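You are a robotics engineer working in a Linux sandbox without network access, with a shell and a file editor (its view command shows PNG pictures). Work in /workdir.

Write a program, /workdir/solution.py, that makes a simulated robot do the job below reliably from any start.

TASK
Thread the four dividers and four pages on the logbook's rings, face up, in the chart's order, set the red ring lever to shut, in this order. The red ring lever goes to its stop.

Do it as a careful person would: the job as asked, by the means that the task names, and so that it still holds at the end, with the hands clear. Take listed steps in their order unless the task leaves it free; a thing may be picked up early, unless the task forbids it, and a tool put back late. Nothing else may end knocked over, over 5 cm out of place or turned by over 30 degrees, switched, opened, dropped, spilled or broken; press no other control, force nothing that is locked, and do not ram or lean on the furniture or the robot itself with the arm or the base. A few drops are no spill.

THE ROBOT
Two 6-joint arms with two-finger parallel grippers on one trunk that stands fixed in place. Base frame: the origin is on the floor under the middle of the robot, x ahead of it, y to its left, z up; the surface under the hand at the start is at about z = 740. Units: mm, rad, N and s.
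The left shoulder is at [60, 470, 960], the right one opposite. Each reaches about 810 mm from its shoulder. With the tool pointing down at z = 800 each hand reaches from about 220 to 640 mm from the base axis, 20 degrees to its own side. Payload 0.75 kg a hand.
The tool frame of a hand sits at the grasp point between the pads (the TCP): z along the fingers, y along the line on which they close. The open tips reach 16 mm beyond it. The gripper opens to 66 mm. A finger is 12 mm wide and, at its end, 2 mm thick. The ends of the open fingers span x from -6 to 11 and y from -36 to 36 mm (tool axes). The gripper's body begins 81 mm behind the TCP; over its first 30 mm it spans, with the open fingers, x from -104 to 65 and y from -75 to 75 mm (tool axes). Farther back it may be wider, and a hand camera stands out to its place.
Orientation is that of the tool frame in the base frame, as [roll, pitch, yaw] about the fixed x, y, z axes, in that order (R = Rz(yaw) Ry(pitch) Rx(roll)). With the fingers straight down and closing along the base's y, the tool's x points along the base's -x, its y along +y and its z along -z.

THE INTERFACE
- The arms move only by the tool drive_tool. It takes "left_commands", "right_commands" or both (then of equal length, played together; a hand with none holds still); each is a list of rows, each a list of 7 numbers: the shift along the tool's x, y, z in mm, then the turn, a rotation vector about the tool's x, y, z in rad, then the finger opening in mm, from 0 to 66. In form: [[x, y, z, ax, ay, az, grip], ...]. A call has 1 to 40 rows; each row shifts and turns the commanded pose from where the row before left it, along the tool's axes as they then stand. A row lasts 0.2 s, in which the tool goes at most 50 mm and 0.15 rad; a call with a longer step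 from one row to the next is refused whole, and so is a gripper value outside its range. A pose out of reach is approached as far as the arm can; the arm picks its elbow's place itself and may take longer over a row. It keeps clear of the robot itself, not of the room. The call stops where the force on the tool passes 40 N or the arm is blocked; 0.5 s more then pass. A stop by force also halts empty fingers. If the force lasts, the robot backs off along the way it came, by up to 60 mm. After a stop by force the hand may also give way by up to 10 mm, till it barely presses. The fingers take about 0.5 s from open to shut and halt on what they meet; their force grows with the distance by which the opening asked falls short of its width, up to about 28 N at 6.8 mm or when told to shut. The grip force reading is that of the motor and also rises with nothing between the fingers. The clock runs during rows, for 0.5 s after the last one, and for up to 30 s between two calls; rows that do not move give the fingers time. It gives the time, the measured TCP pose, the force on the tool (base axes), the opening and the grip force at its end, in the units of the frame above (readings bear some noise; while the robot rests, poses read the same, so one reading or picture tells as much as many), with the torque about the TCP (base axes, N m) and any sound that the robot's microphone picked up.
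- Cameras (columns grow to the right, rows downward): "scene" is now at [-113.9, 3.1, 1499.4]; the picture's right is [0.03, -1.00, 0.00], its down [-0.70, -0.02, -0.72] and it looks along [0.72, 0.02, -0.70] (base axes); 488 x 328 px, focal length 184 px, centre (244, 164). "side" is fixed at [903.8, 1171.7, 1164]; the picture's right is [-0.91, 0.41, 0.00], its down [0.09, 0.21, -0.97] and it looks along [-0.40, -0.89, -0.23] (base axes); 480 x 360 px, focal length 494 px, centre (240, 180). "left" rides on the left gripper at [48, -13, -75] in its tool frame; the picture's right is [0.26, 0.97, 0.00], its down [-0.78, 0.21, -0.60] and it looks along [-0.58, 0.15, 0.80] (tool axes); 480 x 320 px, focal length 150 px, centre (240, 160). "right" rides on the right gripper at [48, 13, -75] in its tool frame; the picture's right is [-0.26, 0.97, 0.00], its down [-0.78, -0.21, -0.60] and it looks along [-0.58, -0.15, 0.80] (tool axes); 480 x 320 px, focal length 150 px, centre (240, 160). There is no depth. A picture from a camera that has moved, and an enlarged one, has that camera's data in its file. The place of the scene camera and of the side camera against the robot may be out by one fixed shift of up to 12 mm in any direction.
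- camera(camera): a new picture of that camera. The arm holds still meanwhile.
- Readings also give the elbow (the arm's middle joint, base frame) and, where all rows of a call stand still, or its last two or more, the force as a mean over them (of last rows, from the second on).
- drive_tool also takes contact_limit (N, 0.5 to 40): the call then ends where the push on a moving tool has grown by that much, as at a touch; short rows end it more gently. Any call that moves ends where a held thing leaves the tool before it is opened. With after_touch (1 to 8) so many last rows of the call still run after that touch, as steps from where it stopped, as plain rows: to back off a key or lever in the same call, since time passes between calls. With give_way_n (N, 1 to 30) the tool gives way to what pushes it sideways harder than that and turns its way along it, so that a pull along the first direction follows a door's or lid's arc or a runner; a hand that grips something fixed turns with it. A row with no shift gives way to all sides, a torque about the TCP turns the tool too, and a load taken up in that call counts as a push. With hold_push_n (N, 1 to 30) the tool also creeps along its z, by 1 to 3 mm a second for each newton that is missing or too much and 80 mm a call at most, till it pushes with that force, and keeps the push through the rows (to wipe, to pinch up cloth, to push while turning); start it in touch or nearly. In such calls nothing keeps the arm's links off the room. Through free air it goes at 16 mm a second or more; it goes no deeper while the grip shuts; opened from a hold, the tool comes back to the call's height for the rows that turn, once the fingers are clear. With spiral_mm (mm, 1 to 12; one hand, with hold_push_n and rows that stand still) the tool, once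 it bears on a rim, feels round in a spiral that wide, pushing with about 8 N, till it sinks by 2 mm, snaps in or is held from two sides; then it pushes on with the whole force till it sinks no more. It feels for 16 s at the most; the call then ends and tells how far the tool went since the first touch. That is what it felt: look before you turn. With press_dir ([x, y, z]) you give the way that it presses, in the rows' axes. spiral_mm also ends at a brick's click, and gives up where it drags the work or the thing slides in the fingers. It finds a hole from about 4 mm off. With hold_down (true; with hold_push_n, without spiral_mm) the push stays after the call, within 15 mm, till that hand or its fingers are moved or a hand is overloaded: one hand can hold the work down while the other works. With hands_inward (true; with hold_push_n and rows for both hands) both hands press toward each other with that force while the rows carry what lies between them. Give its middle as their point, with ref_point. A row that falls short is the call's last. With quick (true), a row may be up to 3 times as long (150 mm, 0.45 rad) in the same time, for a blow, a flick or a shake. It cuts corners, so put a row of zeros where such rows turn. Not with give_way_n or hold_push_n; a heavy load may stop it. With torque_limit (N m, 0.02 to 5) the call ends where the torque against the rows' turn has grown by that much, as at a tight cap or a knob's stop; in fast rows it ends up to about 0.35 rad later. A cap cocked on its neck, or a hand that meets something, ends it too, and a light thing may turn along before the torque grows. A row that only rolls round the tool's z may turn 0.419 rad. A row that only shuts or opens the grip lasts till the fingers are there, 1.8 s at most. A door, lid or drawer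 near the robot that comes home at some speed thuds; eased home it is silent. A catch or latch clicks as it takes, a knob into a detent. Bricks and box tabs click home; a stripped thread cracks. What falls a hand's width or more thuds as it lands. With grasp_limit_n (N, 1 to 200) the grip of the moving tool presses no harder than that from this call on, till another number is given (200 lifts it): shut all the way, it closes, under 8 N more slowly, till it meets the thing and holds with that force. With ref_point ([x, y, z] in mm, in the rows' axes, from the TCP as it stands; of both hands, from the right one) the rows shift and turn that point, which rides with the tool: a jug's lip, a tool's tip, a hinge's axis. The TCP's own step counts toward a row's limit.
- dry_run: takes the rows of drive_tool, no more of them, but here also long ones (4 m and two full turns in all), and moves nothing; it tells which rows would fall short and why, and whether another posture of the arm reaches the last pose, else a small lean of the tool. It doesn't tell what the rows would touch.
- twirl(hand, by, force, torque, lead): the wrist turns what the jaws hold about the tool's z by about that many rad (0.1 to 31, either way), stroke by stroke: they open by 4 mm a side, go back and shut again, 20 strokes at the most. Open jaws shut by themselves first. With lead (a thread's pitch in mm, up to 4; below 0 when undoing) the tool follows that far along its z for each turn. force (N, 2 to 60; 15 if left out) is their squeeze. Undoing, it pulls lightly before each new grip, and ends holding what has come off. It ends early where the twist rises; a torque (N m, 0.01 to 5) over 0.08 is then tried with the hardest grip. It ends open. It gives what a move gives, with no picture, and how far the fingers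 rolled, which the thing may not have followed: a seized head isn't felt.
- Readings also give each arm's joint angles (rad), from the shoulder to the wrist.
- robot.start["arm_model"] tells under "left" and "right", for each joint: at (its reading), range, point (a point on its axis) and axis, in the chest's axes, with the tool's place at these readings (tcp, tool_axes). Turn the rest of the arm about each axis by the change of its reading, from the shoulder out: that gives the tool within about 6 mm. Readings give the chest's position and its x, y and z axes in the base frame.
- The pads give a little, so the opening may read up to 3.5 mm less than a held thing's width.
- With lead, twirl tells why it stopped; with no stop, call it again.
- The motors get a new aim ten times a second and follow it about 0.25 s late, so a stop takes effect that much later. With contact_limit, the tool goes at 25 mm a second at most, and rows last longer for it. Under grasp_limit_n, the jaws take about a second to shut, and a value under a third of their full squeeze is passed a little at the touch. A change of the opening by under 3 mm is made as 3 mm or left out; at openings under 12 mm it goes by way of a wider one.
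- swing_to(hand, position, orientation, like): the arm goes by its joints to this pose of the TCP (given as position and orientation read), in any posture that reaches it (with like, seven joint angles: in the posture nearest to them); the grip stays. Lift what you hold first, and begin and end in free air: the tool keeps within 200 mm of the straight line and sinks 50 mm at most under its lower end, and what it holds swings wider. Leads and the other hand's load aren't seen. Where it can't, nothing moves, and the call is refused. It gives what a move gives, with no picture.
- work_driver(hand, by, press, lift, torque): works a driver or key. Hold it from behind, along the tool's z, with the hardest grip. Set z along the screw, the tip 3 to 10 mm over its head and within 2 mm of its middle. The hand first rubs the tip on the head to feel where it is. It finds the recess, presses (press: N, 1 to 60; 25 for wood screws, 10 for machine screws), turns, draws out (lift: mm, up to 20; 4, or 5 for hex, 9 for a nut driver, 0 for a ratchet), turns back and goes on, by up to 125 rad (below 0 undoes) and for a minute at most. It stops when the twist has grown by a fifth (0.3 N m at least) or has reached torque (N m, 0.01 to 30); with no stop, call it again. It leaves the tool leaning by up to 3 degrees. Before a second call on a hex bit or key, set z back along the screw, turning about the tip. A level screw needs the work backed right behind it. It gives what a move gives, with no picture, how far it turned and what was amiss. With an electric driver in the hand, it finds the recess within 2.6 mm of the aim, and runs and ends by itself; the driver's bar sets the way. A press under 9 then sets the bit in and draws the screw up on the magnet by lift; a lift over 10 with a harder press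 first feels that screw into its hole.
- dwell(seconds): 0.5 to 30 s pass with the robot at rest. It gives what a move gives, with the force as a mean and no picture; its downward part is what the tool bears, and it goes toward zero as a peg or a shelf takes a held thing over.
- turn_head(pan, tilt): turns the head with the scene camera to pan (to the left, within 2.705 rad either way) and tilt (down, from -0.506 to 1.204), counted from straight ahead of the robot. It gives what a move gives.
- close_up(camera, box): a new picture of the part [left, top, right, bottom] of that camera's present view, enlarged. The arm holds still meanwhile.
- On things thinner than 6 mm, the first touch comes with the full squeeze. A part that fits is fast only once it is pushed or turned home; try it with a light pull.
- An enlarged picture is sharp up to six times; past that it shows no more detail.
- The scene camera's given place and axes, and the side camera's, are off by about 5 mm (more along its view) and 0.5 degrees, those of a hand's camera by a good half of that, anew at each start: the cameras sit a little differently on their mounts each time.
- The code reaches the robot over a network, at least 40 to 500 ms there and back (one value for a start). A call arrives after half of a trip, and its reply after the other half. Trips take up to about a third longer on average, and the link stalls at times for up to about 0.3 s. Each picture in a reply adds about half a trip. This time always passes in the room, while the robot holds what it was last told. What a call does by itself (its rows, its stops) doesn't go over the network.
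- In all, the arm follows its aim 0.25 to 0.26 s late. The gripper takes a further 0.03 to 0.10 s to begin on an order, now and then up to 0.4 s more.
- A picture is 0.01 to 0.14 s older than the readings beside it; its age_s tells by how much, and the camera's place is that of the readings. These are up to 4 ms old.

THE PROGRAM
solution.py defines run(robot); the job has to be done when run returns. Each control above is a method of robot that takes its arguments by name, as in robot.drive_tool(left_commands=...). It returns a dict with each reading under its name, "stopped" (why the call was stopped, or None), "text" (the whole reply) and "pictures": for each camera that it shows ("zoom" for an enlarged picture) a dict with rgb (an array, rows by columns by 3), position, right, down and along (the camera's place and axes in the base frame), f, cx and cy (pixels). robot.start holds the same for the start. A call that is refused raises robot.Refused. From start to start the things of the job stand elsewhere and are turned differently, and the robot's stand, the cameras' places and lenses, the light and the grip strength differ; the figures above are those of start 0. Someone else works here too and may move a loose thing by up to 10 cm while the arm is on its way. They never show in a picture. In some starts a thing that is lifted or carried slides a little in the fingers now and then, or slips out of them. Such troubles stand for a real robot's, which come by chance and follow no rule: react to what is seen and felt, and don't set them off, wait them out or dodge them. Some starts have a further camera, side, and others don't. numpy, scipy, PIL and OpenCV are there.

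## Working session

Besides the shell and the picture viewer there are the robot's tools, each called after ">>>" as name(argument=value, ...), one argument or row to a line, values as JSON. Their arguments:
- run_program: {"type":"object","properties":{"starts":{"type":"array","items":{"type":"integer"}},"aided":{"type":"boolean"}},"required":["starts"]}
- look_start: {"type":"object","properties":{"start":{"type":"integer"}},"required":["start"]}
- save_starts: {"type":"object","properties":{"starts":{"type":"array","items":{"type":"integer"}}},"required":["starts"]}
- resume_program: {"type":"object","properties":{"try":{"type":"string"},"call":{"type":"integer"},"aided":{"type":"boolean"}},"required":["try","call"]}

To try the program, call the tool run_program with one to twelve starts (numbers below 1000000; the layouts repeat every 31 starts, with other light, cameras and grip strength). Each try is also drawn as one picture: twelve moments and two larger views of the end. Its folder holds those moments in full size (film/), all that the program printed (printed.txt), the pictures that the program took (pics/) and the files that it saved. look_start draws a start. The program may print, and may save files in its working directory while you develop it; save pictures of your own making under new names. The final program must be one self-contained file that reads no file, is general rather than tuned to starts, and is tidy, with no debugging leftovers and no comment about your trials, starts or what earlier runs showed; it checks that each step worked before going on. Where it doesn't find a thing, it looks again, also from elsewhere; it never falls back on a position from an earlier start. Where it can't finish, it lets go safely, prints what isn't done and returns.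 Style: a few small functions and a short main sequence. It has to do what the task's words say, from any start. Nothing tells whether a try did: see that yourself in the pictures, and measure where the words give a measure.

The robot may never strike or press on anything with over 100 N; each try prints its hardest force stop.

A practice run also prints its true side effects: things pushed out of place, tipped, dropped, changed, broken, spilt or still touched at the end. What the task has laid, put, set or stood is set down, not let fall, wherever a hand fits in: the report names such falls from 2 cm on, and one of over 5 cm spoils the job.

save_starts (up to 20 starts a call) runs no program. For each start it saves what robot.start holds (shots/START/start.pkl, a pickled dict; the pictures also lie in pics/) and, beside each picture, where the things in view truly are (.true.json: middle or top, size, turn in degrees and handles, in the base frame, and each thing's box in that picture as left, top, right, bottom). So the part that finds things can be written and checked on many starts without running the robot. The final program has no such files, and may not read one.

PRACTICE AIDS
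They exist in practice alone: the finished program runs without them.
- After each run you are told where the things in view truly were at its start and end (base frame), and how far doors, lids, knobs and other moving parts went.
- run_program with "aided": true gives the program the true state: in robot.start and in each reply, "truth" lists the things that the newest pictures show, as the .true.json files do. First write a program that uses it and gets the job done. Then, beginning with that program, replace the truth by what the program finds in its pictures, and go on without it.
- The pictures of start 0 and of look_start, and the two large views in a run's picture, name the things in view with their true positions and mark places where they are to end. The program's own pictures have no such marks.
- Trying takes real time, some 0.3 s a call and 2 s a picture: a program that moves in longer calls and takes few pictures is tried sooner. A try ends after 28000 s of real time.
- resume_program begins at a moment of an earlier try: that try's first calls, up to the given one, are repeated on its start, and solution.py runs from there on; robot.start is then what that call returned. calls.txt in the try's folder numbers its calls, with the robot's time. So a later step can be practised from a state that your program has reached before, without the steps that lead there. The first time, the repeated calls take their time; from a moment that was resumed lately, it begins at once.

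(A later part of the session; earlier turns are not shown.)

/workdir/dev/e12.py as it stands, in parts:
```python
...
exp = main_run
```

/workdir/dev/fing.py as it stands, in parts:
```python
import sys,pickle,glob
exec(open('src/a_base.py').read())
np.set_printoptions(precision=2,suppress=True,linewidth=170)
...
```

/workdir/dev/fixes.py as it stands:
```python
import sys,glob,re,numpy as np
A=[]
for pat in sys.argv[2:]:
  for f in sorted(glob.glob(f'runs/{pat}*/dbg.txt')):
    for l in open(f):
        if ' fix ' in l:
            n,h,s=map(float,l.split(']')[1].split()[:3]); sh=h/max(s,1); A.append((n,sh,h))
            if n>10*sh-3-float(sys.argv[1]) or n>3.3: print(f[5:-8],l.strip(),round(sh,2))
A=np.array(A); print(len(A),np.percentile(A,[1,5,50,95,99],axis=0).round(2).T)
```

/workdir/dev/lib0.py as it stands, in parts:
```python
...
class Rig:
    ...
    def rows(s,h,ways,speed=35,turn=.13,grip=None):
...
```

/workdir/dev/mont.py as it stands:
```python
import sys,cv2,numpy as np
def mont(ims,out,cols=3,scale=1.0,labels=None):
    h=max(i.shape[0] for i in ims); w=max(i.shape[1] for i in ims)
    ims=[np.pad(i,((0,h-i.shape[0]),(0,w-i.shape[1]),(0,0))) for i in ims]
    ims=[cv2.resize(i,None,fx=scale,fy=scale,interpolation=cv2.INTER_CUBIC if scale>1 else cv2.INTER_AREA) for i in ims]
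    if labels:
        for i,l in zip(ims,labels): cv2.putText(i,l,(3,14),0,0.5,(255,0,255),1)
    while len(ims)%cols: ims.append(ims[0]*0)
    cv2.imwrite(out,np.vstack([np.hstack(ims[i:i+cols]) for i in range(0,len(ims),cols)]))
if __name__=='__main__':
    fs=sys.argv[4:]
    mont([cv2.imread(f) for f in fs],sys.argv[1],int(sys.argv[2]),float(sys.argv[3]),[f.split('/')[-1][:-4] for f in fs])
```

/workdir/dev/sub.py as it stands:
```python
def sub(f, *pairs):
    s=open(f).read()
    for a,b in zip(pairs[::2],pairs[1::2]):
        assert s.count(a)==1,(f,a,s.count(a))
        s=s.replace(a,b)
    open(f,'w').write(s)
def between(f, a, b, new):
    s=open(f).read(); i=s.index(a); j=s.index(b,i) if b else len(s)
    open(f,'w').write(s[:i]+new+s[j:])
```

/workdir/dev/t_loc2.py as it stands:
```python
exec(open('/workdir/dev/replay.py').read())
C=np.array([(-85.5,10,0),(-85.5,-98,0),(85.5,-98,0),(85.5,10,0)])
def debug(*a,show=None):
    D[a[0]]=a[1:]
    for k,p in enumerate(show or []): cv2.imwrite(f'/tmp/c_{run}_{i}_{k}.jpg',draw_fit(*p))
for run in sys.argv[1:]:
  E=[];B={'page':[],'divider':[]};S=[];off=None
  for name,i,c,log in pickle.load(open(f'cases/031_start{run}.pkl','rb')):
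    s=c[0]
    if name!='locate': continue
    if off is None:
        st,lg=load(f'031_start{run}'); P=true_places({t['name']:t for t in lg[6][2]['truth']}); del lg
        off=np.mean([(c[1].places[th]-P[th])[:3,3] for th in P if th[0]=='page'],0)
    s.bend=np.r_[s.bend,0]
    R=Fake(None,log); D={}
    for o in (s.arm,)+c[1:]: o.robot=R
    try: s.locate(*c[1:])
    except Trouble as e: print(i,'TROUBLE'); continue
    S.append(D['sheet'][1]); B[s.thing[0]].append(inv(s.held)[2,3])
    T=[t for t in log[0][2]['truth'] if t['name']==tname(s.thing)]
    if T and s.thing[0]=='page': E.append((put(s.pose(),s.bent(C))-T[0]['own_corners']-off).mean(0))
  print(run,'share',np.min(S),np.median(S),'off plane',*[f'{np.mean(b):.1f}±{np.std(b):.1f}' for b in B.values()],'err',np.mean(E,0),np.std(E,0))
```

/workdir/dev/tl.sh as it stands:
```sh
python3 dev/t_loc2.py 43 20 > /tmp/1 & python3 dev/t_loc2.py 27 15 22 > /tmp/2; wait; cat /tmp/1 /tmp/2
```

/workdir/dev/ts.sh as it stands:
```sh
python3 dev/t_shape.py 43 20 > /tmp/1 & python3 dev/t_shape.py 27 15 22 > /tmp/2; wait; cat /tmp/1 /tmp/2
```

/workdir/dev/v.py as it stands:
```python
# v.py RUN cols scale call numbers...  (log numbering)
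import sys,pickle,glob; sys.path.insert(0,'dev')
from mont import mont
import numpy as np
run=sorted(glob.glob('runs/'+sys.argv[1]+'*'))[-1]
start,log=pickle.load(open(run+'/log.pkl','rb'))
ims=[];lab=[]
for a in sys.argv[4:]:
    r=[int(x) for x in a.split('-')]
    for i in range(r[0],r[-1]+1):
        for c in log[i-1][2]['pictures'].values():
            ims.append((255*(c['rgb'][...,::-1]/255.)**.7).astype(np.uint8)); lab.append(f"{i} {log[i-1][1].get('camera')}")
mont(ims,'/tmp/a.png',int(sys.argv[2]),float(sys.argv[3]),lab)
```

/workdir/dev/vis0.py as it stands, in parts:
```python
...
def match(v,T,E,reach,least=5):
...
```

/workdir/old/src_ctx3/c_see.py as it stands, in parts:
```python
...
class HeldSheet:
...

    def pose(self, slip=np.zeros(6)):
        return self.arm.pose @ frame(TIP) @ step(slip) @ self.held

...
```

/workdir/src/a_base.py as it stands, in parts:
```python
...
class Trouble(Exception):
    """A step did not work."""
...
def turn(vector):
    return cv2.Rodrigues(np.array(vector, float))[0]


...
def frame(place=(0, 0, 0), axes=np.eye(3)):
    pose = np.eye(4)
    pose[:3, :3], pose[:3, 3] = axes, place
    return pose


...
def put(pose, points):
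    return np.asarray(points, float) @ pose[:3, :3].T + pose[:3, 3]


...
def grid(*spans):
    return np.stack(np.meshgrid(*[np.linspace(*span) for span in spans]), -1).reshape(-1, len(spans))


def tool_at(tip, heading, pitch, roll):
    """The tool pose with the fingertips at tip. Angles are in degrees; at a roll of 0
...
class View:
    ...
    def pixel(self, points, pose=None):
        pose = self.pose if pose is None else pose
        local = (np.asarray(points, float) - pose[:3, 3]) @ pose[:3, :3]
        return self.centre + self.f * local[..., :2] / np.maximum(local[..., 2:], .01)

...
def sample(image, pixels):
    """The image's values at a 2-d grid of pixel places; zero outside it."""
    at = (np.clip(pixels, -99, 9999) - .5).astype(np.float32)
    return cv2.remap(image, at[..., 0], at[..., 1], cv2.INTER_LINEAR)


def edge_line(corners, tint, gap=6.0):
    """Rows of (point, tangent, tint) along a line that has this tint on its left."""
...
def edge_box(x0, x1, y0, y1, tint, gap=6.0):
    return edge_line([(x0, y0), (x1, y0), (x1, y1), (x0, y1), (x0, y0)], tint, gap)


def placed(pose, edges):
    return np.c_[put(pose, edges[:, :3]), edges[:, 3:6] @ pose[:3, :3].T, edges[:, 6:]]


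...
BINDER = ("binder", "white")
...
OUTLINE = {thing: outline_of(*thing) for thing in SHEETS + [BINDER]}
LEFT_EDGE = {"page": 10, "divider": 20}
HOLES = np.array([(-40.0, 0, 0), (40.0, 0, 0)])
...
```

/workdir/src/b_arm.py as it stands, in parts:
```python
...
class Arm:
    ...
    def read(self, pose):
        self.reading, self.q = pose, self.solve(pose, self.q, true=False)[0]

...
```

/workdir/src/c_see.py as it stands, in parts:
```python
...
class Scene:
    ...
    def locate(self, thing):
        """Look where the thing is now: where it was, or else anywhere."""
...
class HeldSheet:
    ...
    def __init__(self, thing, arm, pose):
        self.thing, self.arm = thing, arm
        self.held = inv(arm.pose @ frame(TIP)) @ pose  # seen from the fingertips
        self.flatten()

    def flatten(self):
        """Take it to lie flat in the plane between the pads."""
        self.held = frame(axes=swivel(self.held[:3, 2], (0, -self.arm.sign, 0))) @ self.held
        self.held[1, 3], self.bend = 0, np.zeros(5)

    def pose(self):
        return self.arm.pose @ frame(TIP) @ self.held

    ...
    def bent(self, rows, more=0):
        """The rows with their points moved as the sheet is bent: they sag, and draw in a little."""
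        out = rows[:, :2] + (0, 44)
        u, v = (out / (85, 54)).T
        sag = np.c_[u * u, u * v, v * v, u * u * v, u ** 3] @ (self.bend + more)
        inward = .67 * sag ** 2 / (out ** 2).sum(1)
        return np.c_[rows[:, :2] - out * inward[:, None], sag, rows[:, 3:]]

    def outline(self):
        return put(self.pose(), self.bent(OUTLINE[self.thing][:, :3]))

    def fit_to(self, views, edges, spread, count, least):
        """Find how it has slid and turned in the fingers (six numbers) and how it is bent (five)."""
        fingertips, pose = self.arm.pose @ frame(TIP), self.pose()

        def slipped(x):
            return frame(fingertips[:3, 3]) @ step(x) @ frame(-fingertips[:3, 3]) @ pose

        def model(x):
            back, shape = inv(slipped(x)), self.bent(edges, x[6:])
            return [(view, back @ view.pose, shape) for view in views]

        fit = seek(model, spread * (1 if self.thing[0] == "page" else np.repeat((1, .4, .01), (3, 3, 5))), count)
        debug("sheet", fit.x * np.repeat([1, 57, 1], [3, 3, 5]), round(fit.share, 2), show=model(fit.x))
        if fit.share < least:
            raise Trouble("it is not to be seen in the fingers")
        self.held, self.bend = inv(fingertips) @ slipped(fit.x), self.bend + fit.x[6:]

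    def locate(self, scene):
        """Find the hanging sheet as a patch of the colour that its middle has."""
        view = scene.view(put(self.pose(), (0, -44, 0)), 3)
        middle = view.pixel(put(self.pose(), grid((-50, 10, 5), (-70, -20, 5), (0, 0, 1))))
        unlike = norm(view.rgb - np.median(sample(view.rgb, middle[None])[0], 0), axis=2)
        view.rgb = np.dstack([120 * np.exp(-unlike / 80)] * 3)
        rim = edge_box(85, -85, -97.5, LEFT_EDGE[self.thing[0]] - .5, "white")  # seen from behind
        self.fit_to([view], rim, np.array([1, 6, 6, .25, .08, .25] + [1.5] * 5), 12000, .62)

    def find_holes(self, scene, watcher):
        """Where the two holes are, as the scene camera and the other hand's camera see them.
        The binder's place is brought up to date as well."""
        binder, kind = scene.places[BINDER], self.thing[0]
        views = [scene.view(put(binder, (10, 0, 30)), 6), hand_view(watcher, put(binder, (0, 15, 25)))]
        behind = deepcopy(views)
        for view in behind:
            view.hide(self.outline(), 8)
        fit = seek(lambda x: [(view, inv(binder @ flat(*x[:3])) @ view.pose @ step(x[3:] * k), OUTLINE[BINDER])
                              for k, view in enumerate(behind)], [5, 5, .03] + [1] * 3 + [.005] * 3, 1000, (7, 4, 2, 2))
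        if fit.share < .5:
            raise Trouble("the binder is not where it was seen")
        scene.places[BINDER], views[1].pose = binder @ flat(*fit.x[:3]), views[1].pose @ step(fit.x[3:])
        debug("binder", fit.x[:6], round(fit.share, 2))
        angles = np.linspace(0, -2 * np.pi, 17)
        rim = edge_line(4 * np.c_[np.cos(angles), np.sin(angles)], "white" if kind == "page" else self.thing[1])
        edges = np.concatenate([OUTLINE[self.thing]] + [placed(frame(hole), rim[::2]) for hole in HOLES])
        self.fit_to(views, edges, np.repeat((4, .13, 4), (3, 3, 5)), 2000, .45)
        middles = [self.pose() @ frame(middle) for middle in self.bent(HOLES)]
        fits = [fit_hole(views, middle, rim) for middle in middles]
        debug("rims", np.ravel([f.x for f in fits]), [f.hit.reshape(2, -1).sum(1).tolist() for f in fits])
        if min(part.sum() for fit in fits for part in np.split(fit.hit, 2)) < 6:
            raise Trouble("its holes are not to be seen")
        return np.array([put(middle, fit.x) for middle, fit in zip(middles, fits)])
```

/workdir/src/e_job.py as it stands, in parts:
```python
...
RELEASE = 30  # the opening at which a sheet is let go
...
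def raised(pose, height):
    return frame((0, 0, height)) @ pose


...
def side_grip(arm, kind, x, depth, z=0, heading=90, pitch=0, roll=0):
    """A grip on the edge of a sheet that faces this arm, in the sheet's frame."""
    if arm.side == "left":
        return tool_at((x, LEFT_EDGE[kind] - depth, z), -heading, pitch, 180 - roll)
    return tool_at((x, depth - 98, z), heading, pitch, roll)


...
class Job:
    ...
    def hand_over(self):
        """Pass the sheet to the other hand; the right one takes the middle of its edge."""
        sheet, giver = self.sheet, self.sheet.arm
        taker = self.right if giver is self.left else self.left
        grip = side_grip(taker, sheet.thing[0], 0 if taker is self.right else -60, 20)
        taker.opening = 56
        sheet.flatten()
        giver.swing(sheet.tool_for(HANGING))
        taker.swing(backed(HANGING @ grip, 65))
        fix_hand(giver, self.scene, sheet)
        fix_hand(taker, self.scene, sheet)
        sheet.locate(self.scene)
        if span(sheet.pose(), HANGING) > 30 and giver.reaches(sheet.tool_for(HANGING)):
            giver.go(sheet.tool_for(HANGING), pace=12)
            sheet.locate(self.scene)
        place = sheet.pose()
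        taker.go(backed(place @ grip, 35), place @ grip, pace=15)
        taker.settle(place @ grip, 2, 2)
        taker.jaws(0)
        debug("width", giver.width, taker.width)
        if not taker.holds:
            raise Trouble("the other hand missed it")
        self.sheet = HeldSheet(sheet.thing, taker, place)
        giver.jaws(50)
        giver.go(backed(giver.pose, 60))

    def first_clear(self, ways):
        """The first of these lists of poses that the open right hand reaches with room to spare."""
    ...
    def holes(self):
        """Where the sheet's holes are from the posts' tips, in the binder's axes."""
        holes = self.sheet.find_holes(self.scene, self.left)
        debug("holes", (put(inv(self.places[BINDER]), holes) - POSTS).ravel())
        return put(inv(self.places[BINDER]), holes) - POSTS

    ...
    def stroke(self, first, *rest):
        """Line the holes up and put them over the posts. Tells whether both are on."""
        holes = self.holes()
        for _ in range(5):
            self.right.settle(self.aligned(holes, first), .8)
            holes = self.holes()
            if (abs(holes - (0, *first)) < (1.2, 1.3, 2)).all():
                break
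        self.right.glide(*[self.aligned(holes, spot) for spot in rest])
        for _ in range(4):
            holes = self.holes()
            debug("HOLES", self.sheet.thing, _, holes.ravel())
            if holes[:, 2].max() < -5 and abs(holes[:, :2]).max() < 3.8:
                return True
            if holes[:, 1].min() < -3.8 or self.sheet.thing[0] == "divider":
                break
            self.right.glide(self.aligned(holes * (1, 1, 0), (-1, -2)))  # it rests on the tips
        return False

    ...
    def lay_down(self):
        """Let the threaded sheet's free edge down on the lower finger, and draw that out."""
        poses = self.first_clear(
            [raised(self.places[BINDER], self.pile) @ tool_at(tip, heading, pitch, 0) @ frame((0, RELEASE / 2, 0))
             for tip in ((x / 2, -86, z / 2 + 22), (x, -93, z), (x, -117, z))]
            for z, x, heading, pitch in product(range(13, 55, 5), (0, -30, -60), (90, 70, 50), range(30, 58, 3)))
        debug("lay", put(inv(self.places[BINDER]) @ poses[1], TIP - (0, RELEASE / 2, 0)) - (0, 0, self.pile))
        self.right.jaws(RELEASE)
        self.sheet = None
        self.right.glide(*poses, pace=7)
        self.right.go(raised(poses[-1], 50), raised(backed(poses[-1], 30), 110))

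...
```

View /tmp/a.png

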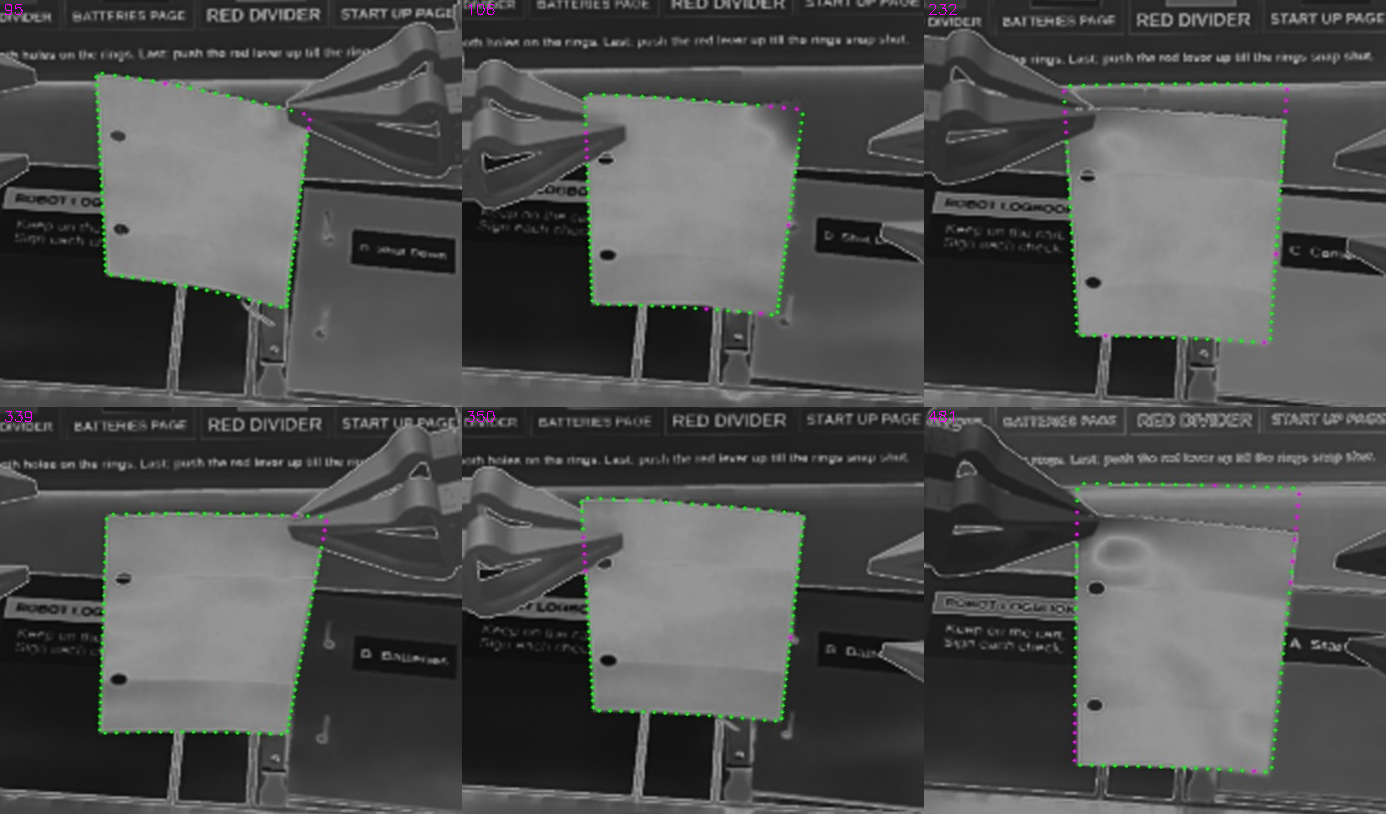

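```bash
cd /workdir && python3 - <<'E'
exec(open('dev/sub.py').read())
sub('src/a_base.py','''def placed(pose''','''def hole_rim(tint):
    angles = np.linspace(0, -2 * np.pi, 17)
    return edge_line(4 * np.c_[np.cos(angles), np.sin(angles)], tint)


def punched(edges, rim):
    return np.concatenate([edges] + [placed(frame(hole), rim) for hole in HOLES])


def placed(pose''')
between('src/c_see.py','''    def locate(self, scene):
        """Find the hanging''','''    def find_holes''','''    def locate(self, scene):
        """Find the hanging sheet, seen from behind, as a patch of the colour that its middle has."""
        view = scene.view(put(self.pose(), (0, -44, 0)), 3)
        middle = view.pixel(put(self.pose(), grid((-50, 10, 5), (-70, -20, 5), (0, 0, 1))))
        unlike = norm(view.rgb - np.median(sample(view.rgb, middle[None])[0], 0), axis=2)
        view.rgb = np.dstack([120 - 120 * np.exp(-unlike / 80)] * 3)
        edges = punched(edge_box(-85, 85, -97.5, LEFT_EDGE[self.thing[0]] - .5, "white"), hole_rim("white"))
        self.fit_to([view], edges, np.array([.7, 6, 6, .25, .08, .25] + [1.5] * 5), 12000, .62)

''')
sub('src/c_see.py','''        angles = np.linspace(0, -2 * np.pi, 17)
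        rim = edge_line(4 * np.c_[np.cos(angles), np.sin(angles)], "white" if kind == "page" else self.thing[1])
        edges = np.concatenate([OUTLINE[self.thing]] + [placed(frame(hole), rim[::2]) for hole in HOLES])
''','''        rim = hole_rim("white" if kind == "page" else self.thing[1])
        edges = punched(OUTLINE[self.thing], rim[::2])
''')
E
sh dev/tl.sh; grep -E " (holes|HOLES|rims|sheet) " runs/031_start43/dbg.txt | awk '$1>=650 && $1<=675' | tr -s ' ' | cut -c1-120; python3 dev/v.py 031_start43 4 .8 651-673 710-711 824-825
```

```text
43 share 0.75 0.9 off plane -0.5±0.5 -1.5±2.4 err [ 2.2  0.2 -1.4] [1.3 0.3 1.3]
20 share 0.84 0.93 off plane -0.3±0.1 -0.5±0.1 err [ 2.2 -0.4 -0.3] [1.1 0.2 2. ]
27 share 0.86 0.94 off plane -0.2±0.5 -0.2±0.2 err [ 0.5 -0.2 -0. ] [0.4 0.1 0.6]
15 share 0.89 0.93 off plane 0.0±2.0 -0.1±0.3 err [-0.1  0.1 -0.2] [2.2 0.2 1.8]
22 share 0.88 0.93 off plane -0.6±0.4 -0.5±0.2 err [ 1.4 -0.4  0.7] [0.9 0.2 1.6]
652 sheet [-7.2 0.4 -0.4 4.1 -4.4 3.5 -6. 6.4 -2.4 -0.3] 0.77
652 rims [ 0.7 -0.3 -0.3 -0.1 -0. 0.4] [[16, 6], [13, 16]]
652 holes [-11.1 -12.9 30.7 -12.6 -4.1 38.4]
656 sheet [-0.7 -1. -0.8 0.5 -0.7 0.5 -0.6 0.2 -0.1 -1.1] 0.77
656 rims [ 0.5 -0.3 -0. 0. -0. 0.3] [[15, 16], [16, 16]]
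656 holes [ 0.4 1.7 12.6 0. 2.1 13.4]
661 sheet [-0.3 0.8 0.7 -0.9 0.3 -0. -0.7 0. 0.2 1.1] 0.73
661 rims [ 0.6 -0.3 -0. -0. -0. 0.3] [[16, 16], [16, 16]]
661 holes [-0.6 3.2 -0.1 -1. 3. -0.4]
666 sheet [ 0.6 -0.3 0.1 0.2 -0.1 -0.1 -0.1 0. 0.1 -0.2] 0.73
666 rims [ 0.3 -0.2 0.1 -0.1 -0.1 0.3] [[15, 16], [16, 16]]
666 holes [-1.5 3.2 0.8 -1.8 3.3 0.3]
670 sheet [-0.1 -0.1 -0.4 0.2 -0.1 0.1 0.1 0.1 -0.1 -0.4] 0.74
670 rims [ 0.3 -0.3 0.1 -0.2 -0.1 0.2] [[15, 16], [16, 16]]
670 holes [ 0.1 3.8 2. -0.2 4. 2. ]
673 sheet [ 0.8 -0.2 -0.3 7.5 5.3 -5.5 -6. -0.2 -1.2 9.6] 0.52
673 rims [-0.4 -0. -0.5 -0. 0.5 7.5] [[16, 16], [16, 5]]
```

View /tmp/a.png

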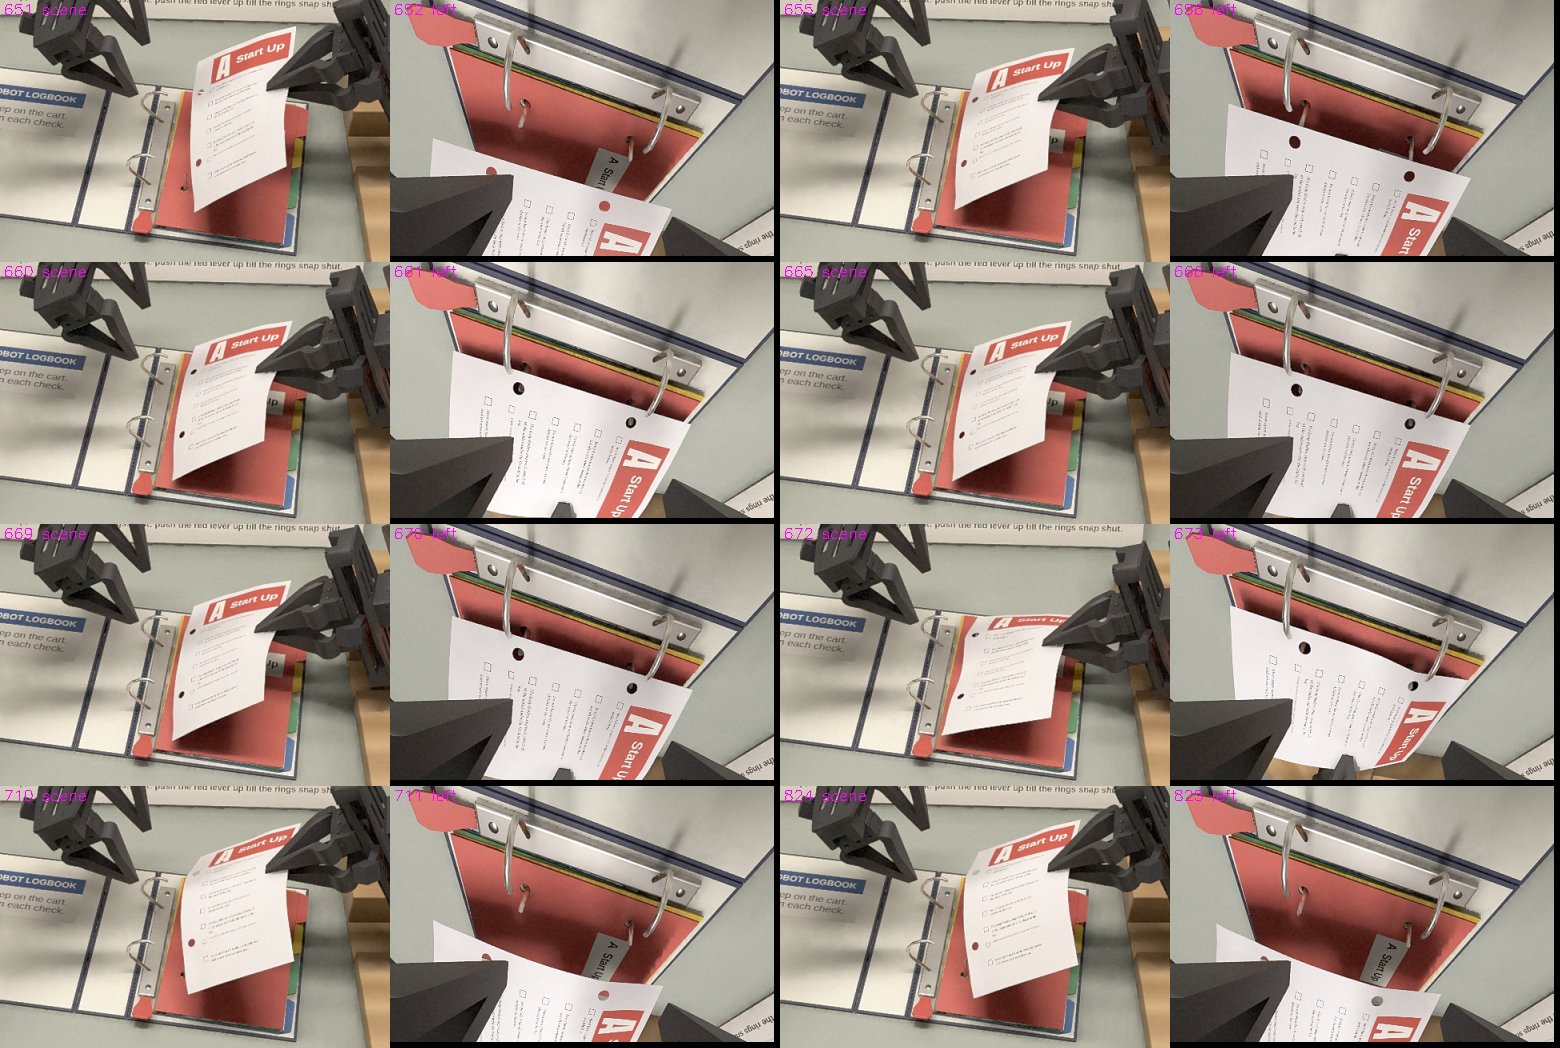

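```bash
cd /workdir && python3 - <<'E'
exec(open('dev/sub.py').read())
between('src/c_see.py','''        out = rows[:, :2] + (0, 44)''','''    def outline(self)''','''        out = rows[:, :2] + (0, 78)
        u, v = (out / 85).T
        sag = np.c_[u * u - .9 * v, u * (v + .25), v * (v - .8), u * u * (v - .4), u ** 3, u * u * (abs(u) - 1)] @ (self.bend + more)
        inward = .6 * sag ** 2 / (out ** 2).sum(1)
        return np.c_[rows[:, :2] - out * inward[:, None], sag, rows[:, 3:]]

''')
sub('src/c_see.py','np.zeros(5)','np.zeros(6)','(1, .4, .01), (3, 3, 5)','(1, .5, .01), (3, 3, 6)','[1.5] * 5','[1.5] * 6','np.repeat((4, .13, 4), (3, 3, 5)), 2000','np.array([3, 3, 3, .1, .06, .04, 9, 8, 6, 5, 5, 8]), 4000','bent (five)','bent (six)','[3, 3, 5])','[3, 3, 6])')
E
sed -i 's/s.bend=np.r_\[s.bend,0\]/s.bend=np.zeros(6)/' dev/t_loc2.py; sh dev/ts.sh
```

```text
43 1.2s | 116 83/1 > 81/1/0.7/14 | 243 90/1 > 90/1/0.4/15 | 369 61/9 | 408 83/1 | 447 85/1 | 486 85/1 > 84/1/0.6/16 | 650 80/2 > 83/2/1.1/16 | 709 57/12 | 747 60/8 | 786 57/7 | 823 53/16
20 1.1s | 114 76/2 > 74/4/0.9/9 | 262 83/2 > 79/1/0.7/9 | 313 80/2 > 81/1/0.9/12 | 369 80/2 > 73/2/1.6/6
27 1.2s | 113 86/3 > 85/2/0.6/12 | 250 88/2 > 87/1/0.7/12 | 376 65/5 | 415 84/1 | 454 87/1 | 492 87/1 | 531 88/1
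15 1.2s | 120 82/8 > 80/11/0.7/15 | 246 84/2 > 81/1/0.5/13 | 364 84/2 > 80/1/0.7/13 | 494 92/2 > 91/2/0.3/15
22 1.1s | 114 86/2 > 86/1/0.8/16 | 256 92/2 > 92/1/0.4/15 | 376 87/2 > 85/2/0.6/16 | 512 94/3 > 93/2/0.2/16
```

```bash
cd /workdir && python3 - <<'E'
exec(open('dev/sub.py').read())
between('src/c_see.py','''        """The rows with their points moved''','''    def outline(self)''','''        """The rows with their points moved as the sheet is bent. They sag and draw in a little;
        a page whose ends sag droops less as a whole, and one that twists also leans."""
        bend, out = self.bend + more, rows[:, :2] + (0, 44)
        u, v = (out / (85, 54)).T
        wings = 1.5 * np.hypot(u, .4) - .6
        sag = np.c_[wings, u * v, v * v, wings * v, u ** 3, wings - u * u] @ bend
        out = out * (1 - .6 * sag ** 2 / (out ** 2).sum(1))[:, None]
        points = np.c_[out + (0, 34), sag] @ turn([.0105 * bend[0], .014 * bend[1], 0]) - (0, 78, 0)
        return np.c_[points, rows[:, 3:]]

''')
sub('src/c_see.py','9, 8, 6, 5, 5, 8]','9, 5, 3, 3, 4, 6]')
E
sh dev/ts.sh; python3 dev/mont.py /tmp/m.jpg 4 0.42 /tmp/c_43_{369,709,747,823}_{0,1}.jpg
```

```text
43 1.2s | 116 85/1 > 85/1/0.8/15 | 243 90/1 > 91/1/0.4/15 | 369 83/4 | 408 88/1 | 447 88/1 | 486 88/1 > 90/1/0.6/15 | 650 88/1 > 90/1/0.6/16 | 709 71/3 | 747 67/3 | 786 71/3 | 823 65/4
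20 1.2s | 114 81/1 > 81/1/1.9/9 | 262 86/1 > 82/1/0.9/9 | 313 86/1 > 86/1/1.1/12 | 369 85/1 > 68/3/1.4/10
27 1.1s | 113 85/3 > 85/2/0.5/12 | 250 88/2 > 86/2/0.7/10 | 376 80/3 | 415 89/1 | 454 89/1 | 492 89/1 | 531 91/1
15 1.3s | 120 86/9 > 83/10/0.8/15 | 246 88/2 > 83/2/0.7/12 | 364 90/2 > 89/2/1.0/13 | 494 91/2 > 90/2/0.3/15
22 1.3s | 114 86/1 > 88/1/0.8/16 | 256 92/3 > 92/1/0.5/16 | 376 91/1 > 93/2/0.8/16 | 512 93/3 > 93/2/0.2/16
```

View /tmp/m.jpg

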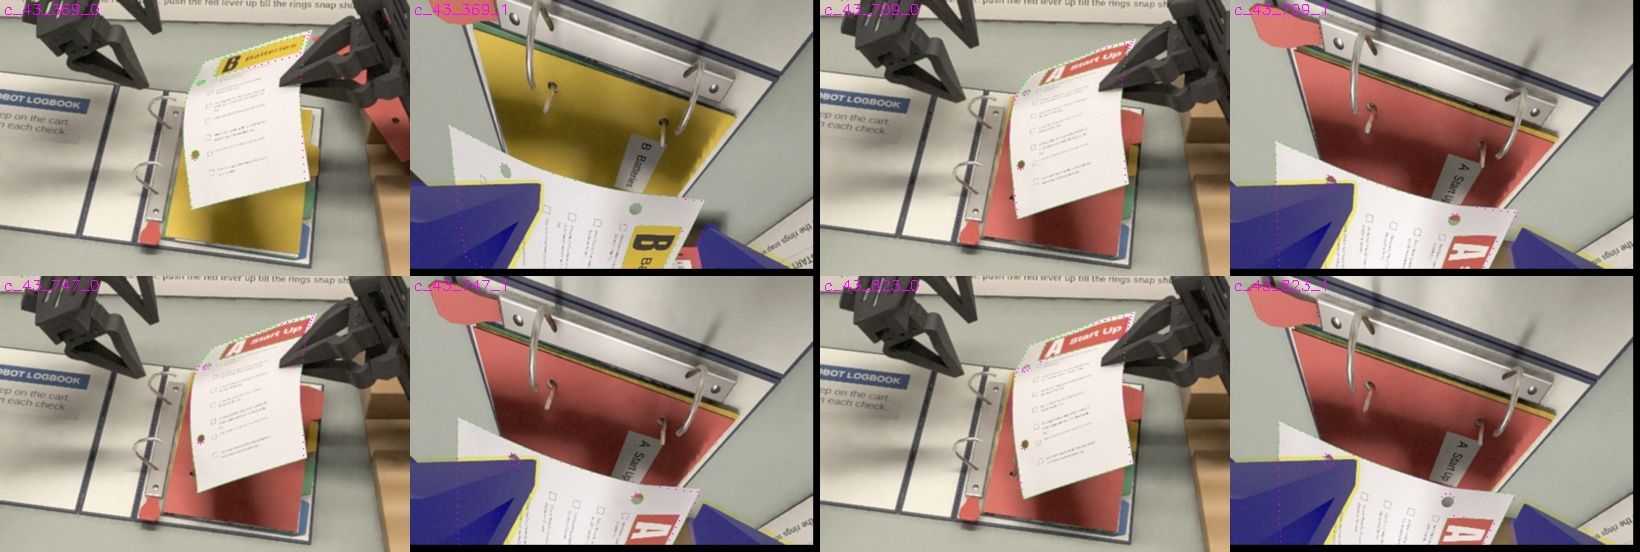

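```bash
cd /workdir && grep -E " sheet " runs/028_start{13,22}/dbg.txt | awk -F'[: ]' '$2>492 {printf "%s ", $NF}'; echo; python3 - <<'E'
exec(open('dev/sub.py').read())
sub('src/c_see.py','''        self.held, self.bend = inv(fingertips) @ slipped(fit.x), self.bend + fit.x[6:]
''','''        self.held, self.bend = inv(fingertips) @ slipped(fit.x), self.bend + fit.x[6:]
        return fit.share
''','''        self.fit_to(views, edges, np.array([3''','''        share = self.fit_to(views, edges, np.array([3''',
'''        if min(part.sum() for fit in fits for part in np.split(fit.hit, 2)) < 6:
            raise Trouble("its holes are not to be seen")
        return np.array([put(middle, fit.x) for middle, fit in zip(middles, fits)])''',
'''        plain = [fit.hit.reshape(2, -1).sum(1).min() > 5 and norm(fit.x) < 18 * (1 - share) + 1 for fit in fits]
        self.seen_well = share > .7 or all(plain)
        return np.array([put(middle, fit.x * seen) for middle, fit, seen in zip(middles, fits, plain)])''',
'''        self.thing, self.arm = thing, arm
''','''        self.thing, self.arm, self.seen_well = thing, arm, False
''')
sub('src/e_job.py','''        """Pass the sheet to the other hand; the right one takes the middle of its edge."""
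''','''        """Pass the sheet to the other hand. That takes it near its foot, where there is most
        room beside the binder, but a page has to be threaded by the middle of its edge."""
''','''side_grip(taker, sheet.thing[0], 0 if taker is self.right else -60, 20)''','''side_grip(taker, sheet.thing[0], 0 if taker is self.right and sheet.thing[0] == "page" else -60, 20)''',
'''abs(holes[:, :2]).max() < 3.8:
                return True''','''abs(holes[:, :2]).max() < 3.8:
                return self.sheet.seen_well''')
between('src/e_job.py','''        poses = self.first_clear(
            [raised(self.places[BINDER], self.pile)''','''        debug("lay"''','''        edge = -108 if self.sheet.thing == TAB_AT_FOOT else -98
        start, ends = (0, (0, -30, -60)) if self.sheet.thing[0] == "page" else (-60, (-60,))
        poses = self.first_clear(
            [raised(self.places[BINDER], self.pile) @ tool_at(tip, heading, pitch, 0) @ frame((0, RELEASE / 2, 0))
             for tip in (((start + x) / 2, edge + 13, z / 2 + 22), (x, edge + 5, z), (x, edge - 9, z))]
            for z, x, heading, pitch in product(range(13, 55, 5), ends, (90, 70, 50), range(30, 61, 3)))
''')
sub('src/a_base.py','''LEFT_EDGE = {''','''TAB_AT_FOOT = ("divider", "blue")
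LEFT_EDGE = {''')
E
grep -E "^(21[0-9]|220) " runs/031_start20/dbg.txt | cut -c1-120; python3 dev/fixes.py 1 031 | cut -c1-130 | head -20
```

```text
13] 14] 13] 12] 13] 14] 14] 16] 14] 12] 13] 11] 13] 9] 16] 15] 22] 20] 19] 20] 18] 17] 19] 18] 
212 check ('binder', 'white') 0.55 [ -9.3  -9.4 -10.9]
213 check ('divider', 'green') 0.91 [-28.3   0.2  -2.2]
215 check ('divider', 'green') 0.47 [-1.6  0.7  0.4]
216 grip ('divider', 'green') [12.  15.   4.  90.  44.   0.  26.   9.  13.6]
218 fix right [-0.8 -0.8  0.3  0.1  0.1 -0.1] 0.9 494 712
220 fix right [-0.7  0.1 -0.   0.1  0.  -0. ] 0.7 404 566
220 target 0.05 [ 3.3 -0.6 -0. ]
031_start15 425 fix left [ 0. -0.  0. -0.  0.  0.] 0.0 0 0 0.0
031_start15 480 fix left [-13.3  -7.   -2.1   0.9  -1.9  -0.2] 4.2 28 37 0.76
031_start20 288 fix left [-0.7 -0.9  0.6  0.7  0.1 -0.3] 1.5 98 208 0.47
031_start37 415 fix left [-0.  0.  0. -0. -0.  0.] 0.0 0 0 0.0
031_start37 470 fix left [-11.3  -7.6  -2.    1.1  -1.5  -0.2] 3.7 14 26 0.54
031_start43 354 fix left [ 1.1  0.4 -0.2 -0.   0.1  0. ] 0.5 43 97 0.44
514 [[1.1000e-01 3.0000e-01 7.0000e-01 1.7000e+00 2.3900e+00]
 [5.0000e-01 6.9000e-01 8.9000e-01 9.6000e-01 9.9000e-01]
 [4.1130e+01 6.0000e+01 1.8050e+02 3.8875e+02 5.3900e+02]]
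```

```bash
cd /workdir && grep -hE " sheet " runs/028_start{13,22}/dbg.txt | awk '$1>492' | sed 's/^\([0-9]*\)[^]]*] /\1 /' | cut -d' ' -f1,2 | tr '\n' ';'; echo; python3 - <<'E'
import glob,re,collections,numpy as np
D=collections.defaultdict(list)
for f in glob.glob('runs/031*/dbg.txt')+glob.glob('runs/028*/dbg.txt'):
    prev=''
    for l in open(f):
        m=re.match(r"(\d+) check \('(\w+)', '(\w+)'\) ([\d.]+)",l)
        if m:
            ctx='survey' if int(m[1])<18 else 'watch' if ' watch' in prev else 'filed' if 'binder' in prev and 'check' in prev and m[2]!='binder' else 'locate'
            D[m[2],ctx].append((float(m[4]),f[5:-8].replace('_start','/'),int(m[1])))
        if ' target ' in l: D['target',''].append((float(l.split()[2]),f[5:-8].replace('_start','/'),int(l.split()[0])))
        if ' binder [' in l: D['binderfit',''].append((float(l.split()[-1]),f[5:-8].replace('_start','/'),int(l.split()[0])))
        prev=l
for k,v in sorted(D.items()): v.sort(); print(k,len(v),v[len(v)//2][0],*[f'{a}@{b}:{c}' for a,b,c in v[:7]])
E
```

```text
495 0.78;499 0.84;503 0.81;506 0.85;509 0.83;514 0.77;518 0.83;521 0.82;524 0.82;529 0.82;534 0.76;539 0.75;544 0.77;547 0.78;550 0.82;553 0.82;518 0.8;522 0.82;527 0.81;530 0.81;535 0.8;540 0.8;545 0.8;548 0.8;
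('binder', 'locate') 144 0.97 0.55@031/20:212 0.55@031/27:424 0.56@031/27:463 0.56@031/27:501 0.57@031/27:540 0.58@028/27:214 0.6@031/27:385
('binder', 'survey') 14 0.99 0.97@028/29:16 0.98@031/17:16 0.99@028/15:16 0.99@028/22:16 0.99@028/27:16 0.99@028/8:16 0.99@031/15:16
('binder', 'watch') 113 0.9 0.84@031/37:178 0.85@031/15:45 0.85@031/37:426 0.86@028/15:47 0.86@031/17:279 0.86@031/27:451 0.86@031/27:528
('binderfit', '') 311 0.93 0.85@031/17:303 0.86@031/17:308 0.86@031/27:315 0.86@031/43:520 0.87@031/17:298 0.87@031/27:494 0.87@031/37:371
('divider', 'filed') 55 0.91 0.17@031/17:253 0.18@031/17:210 0.32@028/27:215 0.62@028/27:349 0.62@028/27:363 0.62@028/27:405 0.63@028/27:377
('divider', 'locate') 52 0.93 0.47@031/20:215 0.93@028/13:18 0.93@028/13:145 0.93@028/13:265 0.93@028/13:392 0.93@028/15:18 0.93@028/22:18
('divider', 'survey') 56 0.72 0.5@028/13:8 0.5@028/13:11 0.5@028/27:8 0.5@031/13:9 0.5@031/13:11 0.5@031/27:8 0.51@028/13:9
('page', 'filed') 77 0.28 0.0@031/17:368 0.0@031/17:406 0.0@031/17:444 0.0@031/17:482 0.0@031/17:520 0.0@031/20:284 0.0@031/20:340
('page', 'locate') 62 0.98 0.19@028/22:557 0.19@028/22:568 0.19@028/22:579 0.19@028/22:580 0.19@028/22:590 0.22@028/22:558 0.22@028/22:569
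('page', 'survey') 56 0.89 0.5@028/15:12 0.5@028/15:14 0.5@028/27:13 0.5@031/15:12 0.5@031/15:14 0.5@031/27:13 0.53@031/15:15
('target', '') 99 0.95 0.05@031/20:220 0.8@031/22:544 0.83@028/29:74 0.86@028/8:522 0.87@028/29:266 0.87@028/8:302 0.87@031/15:526
```

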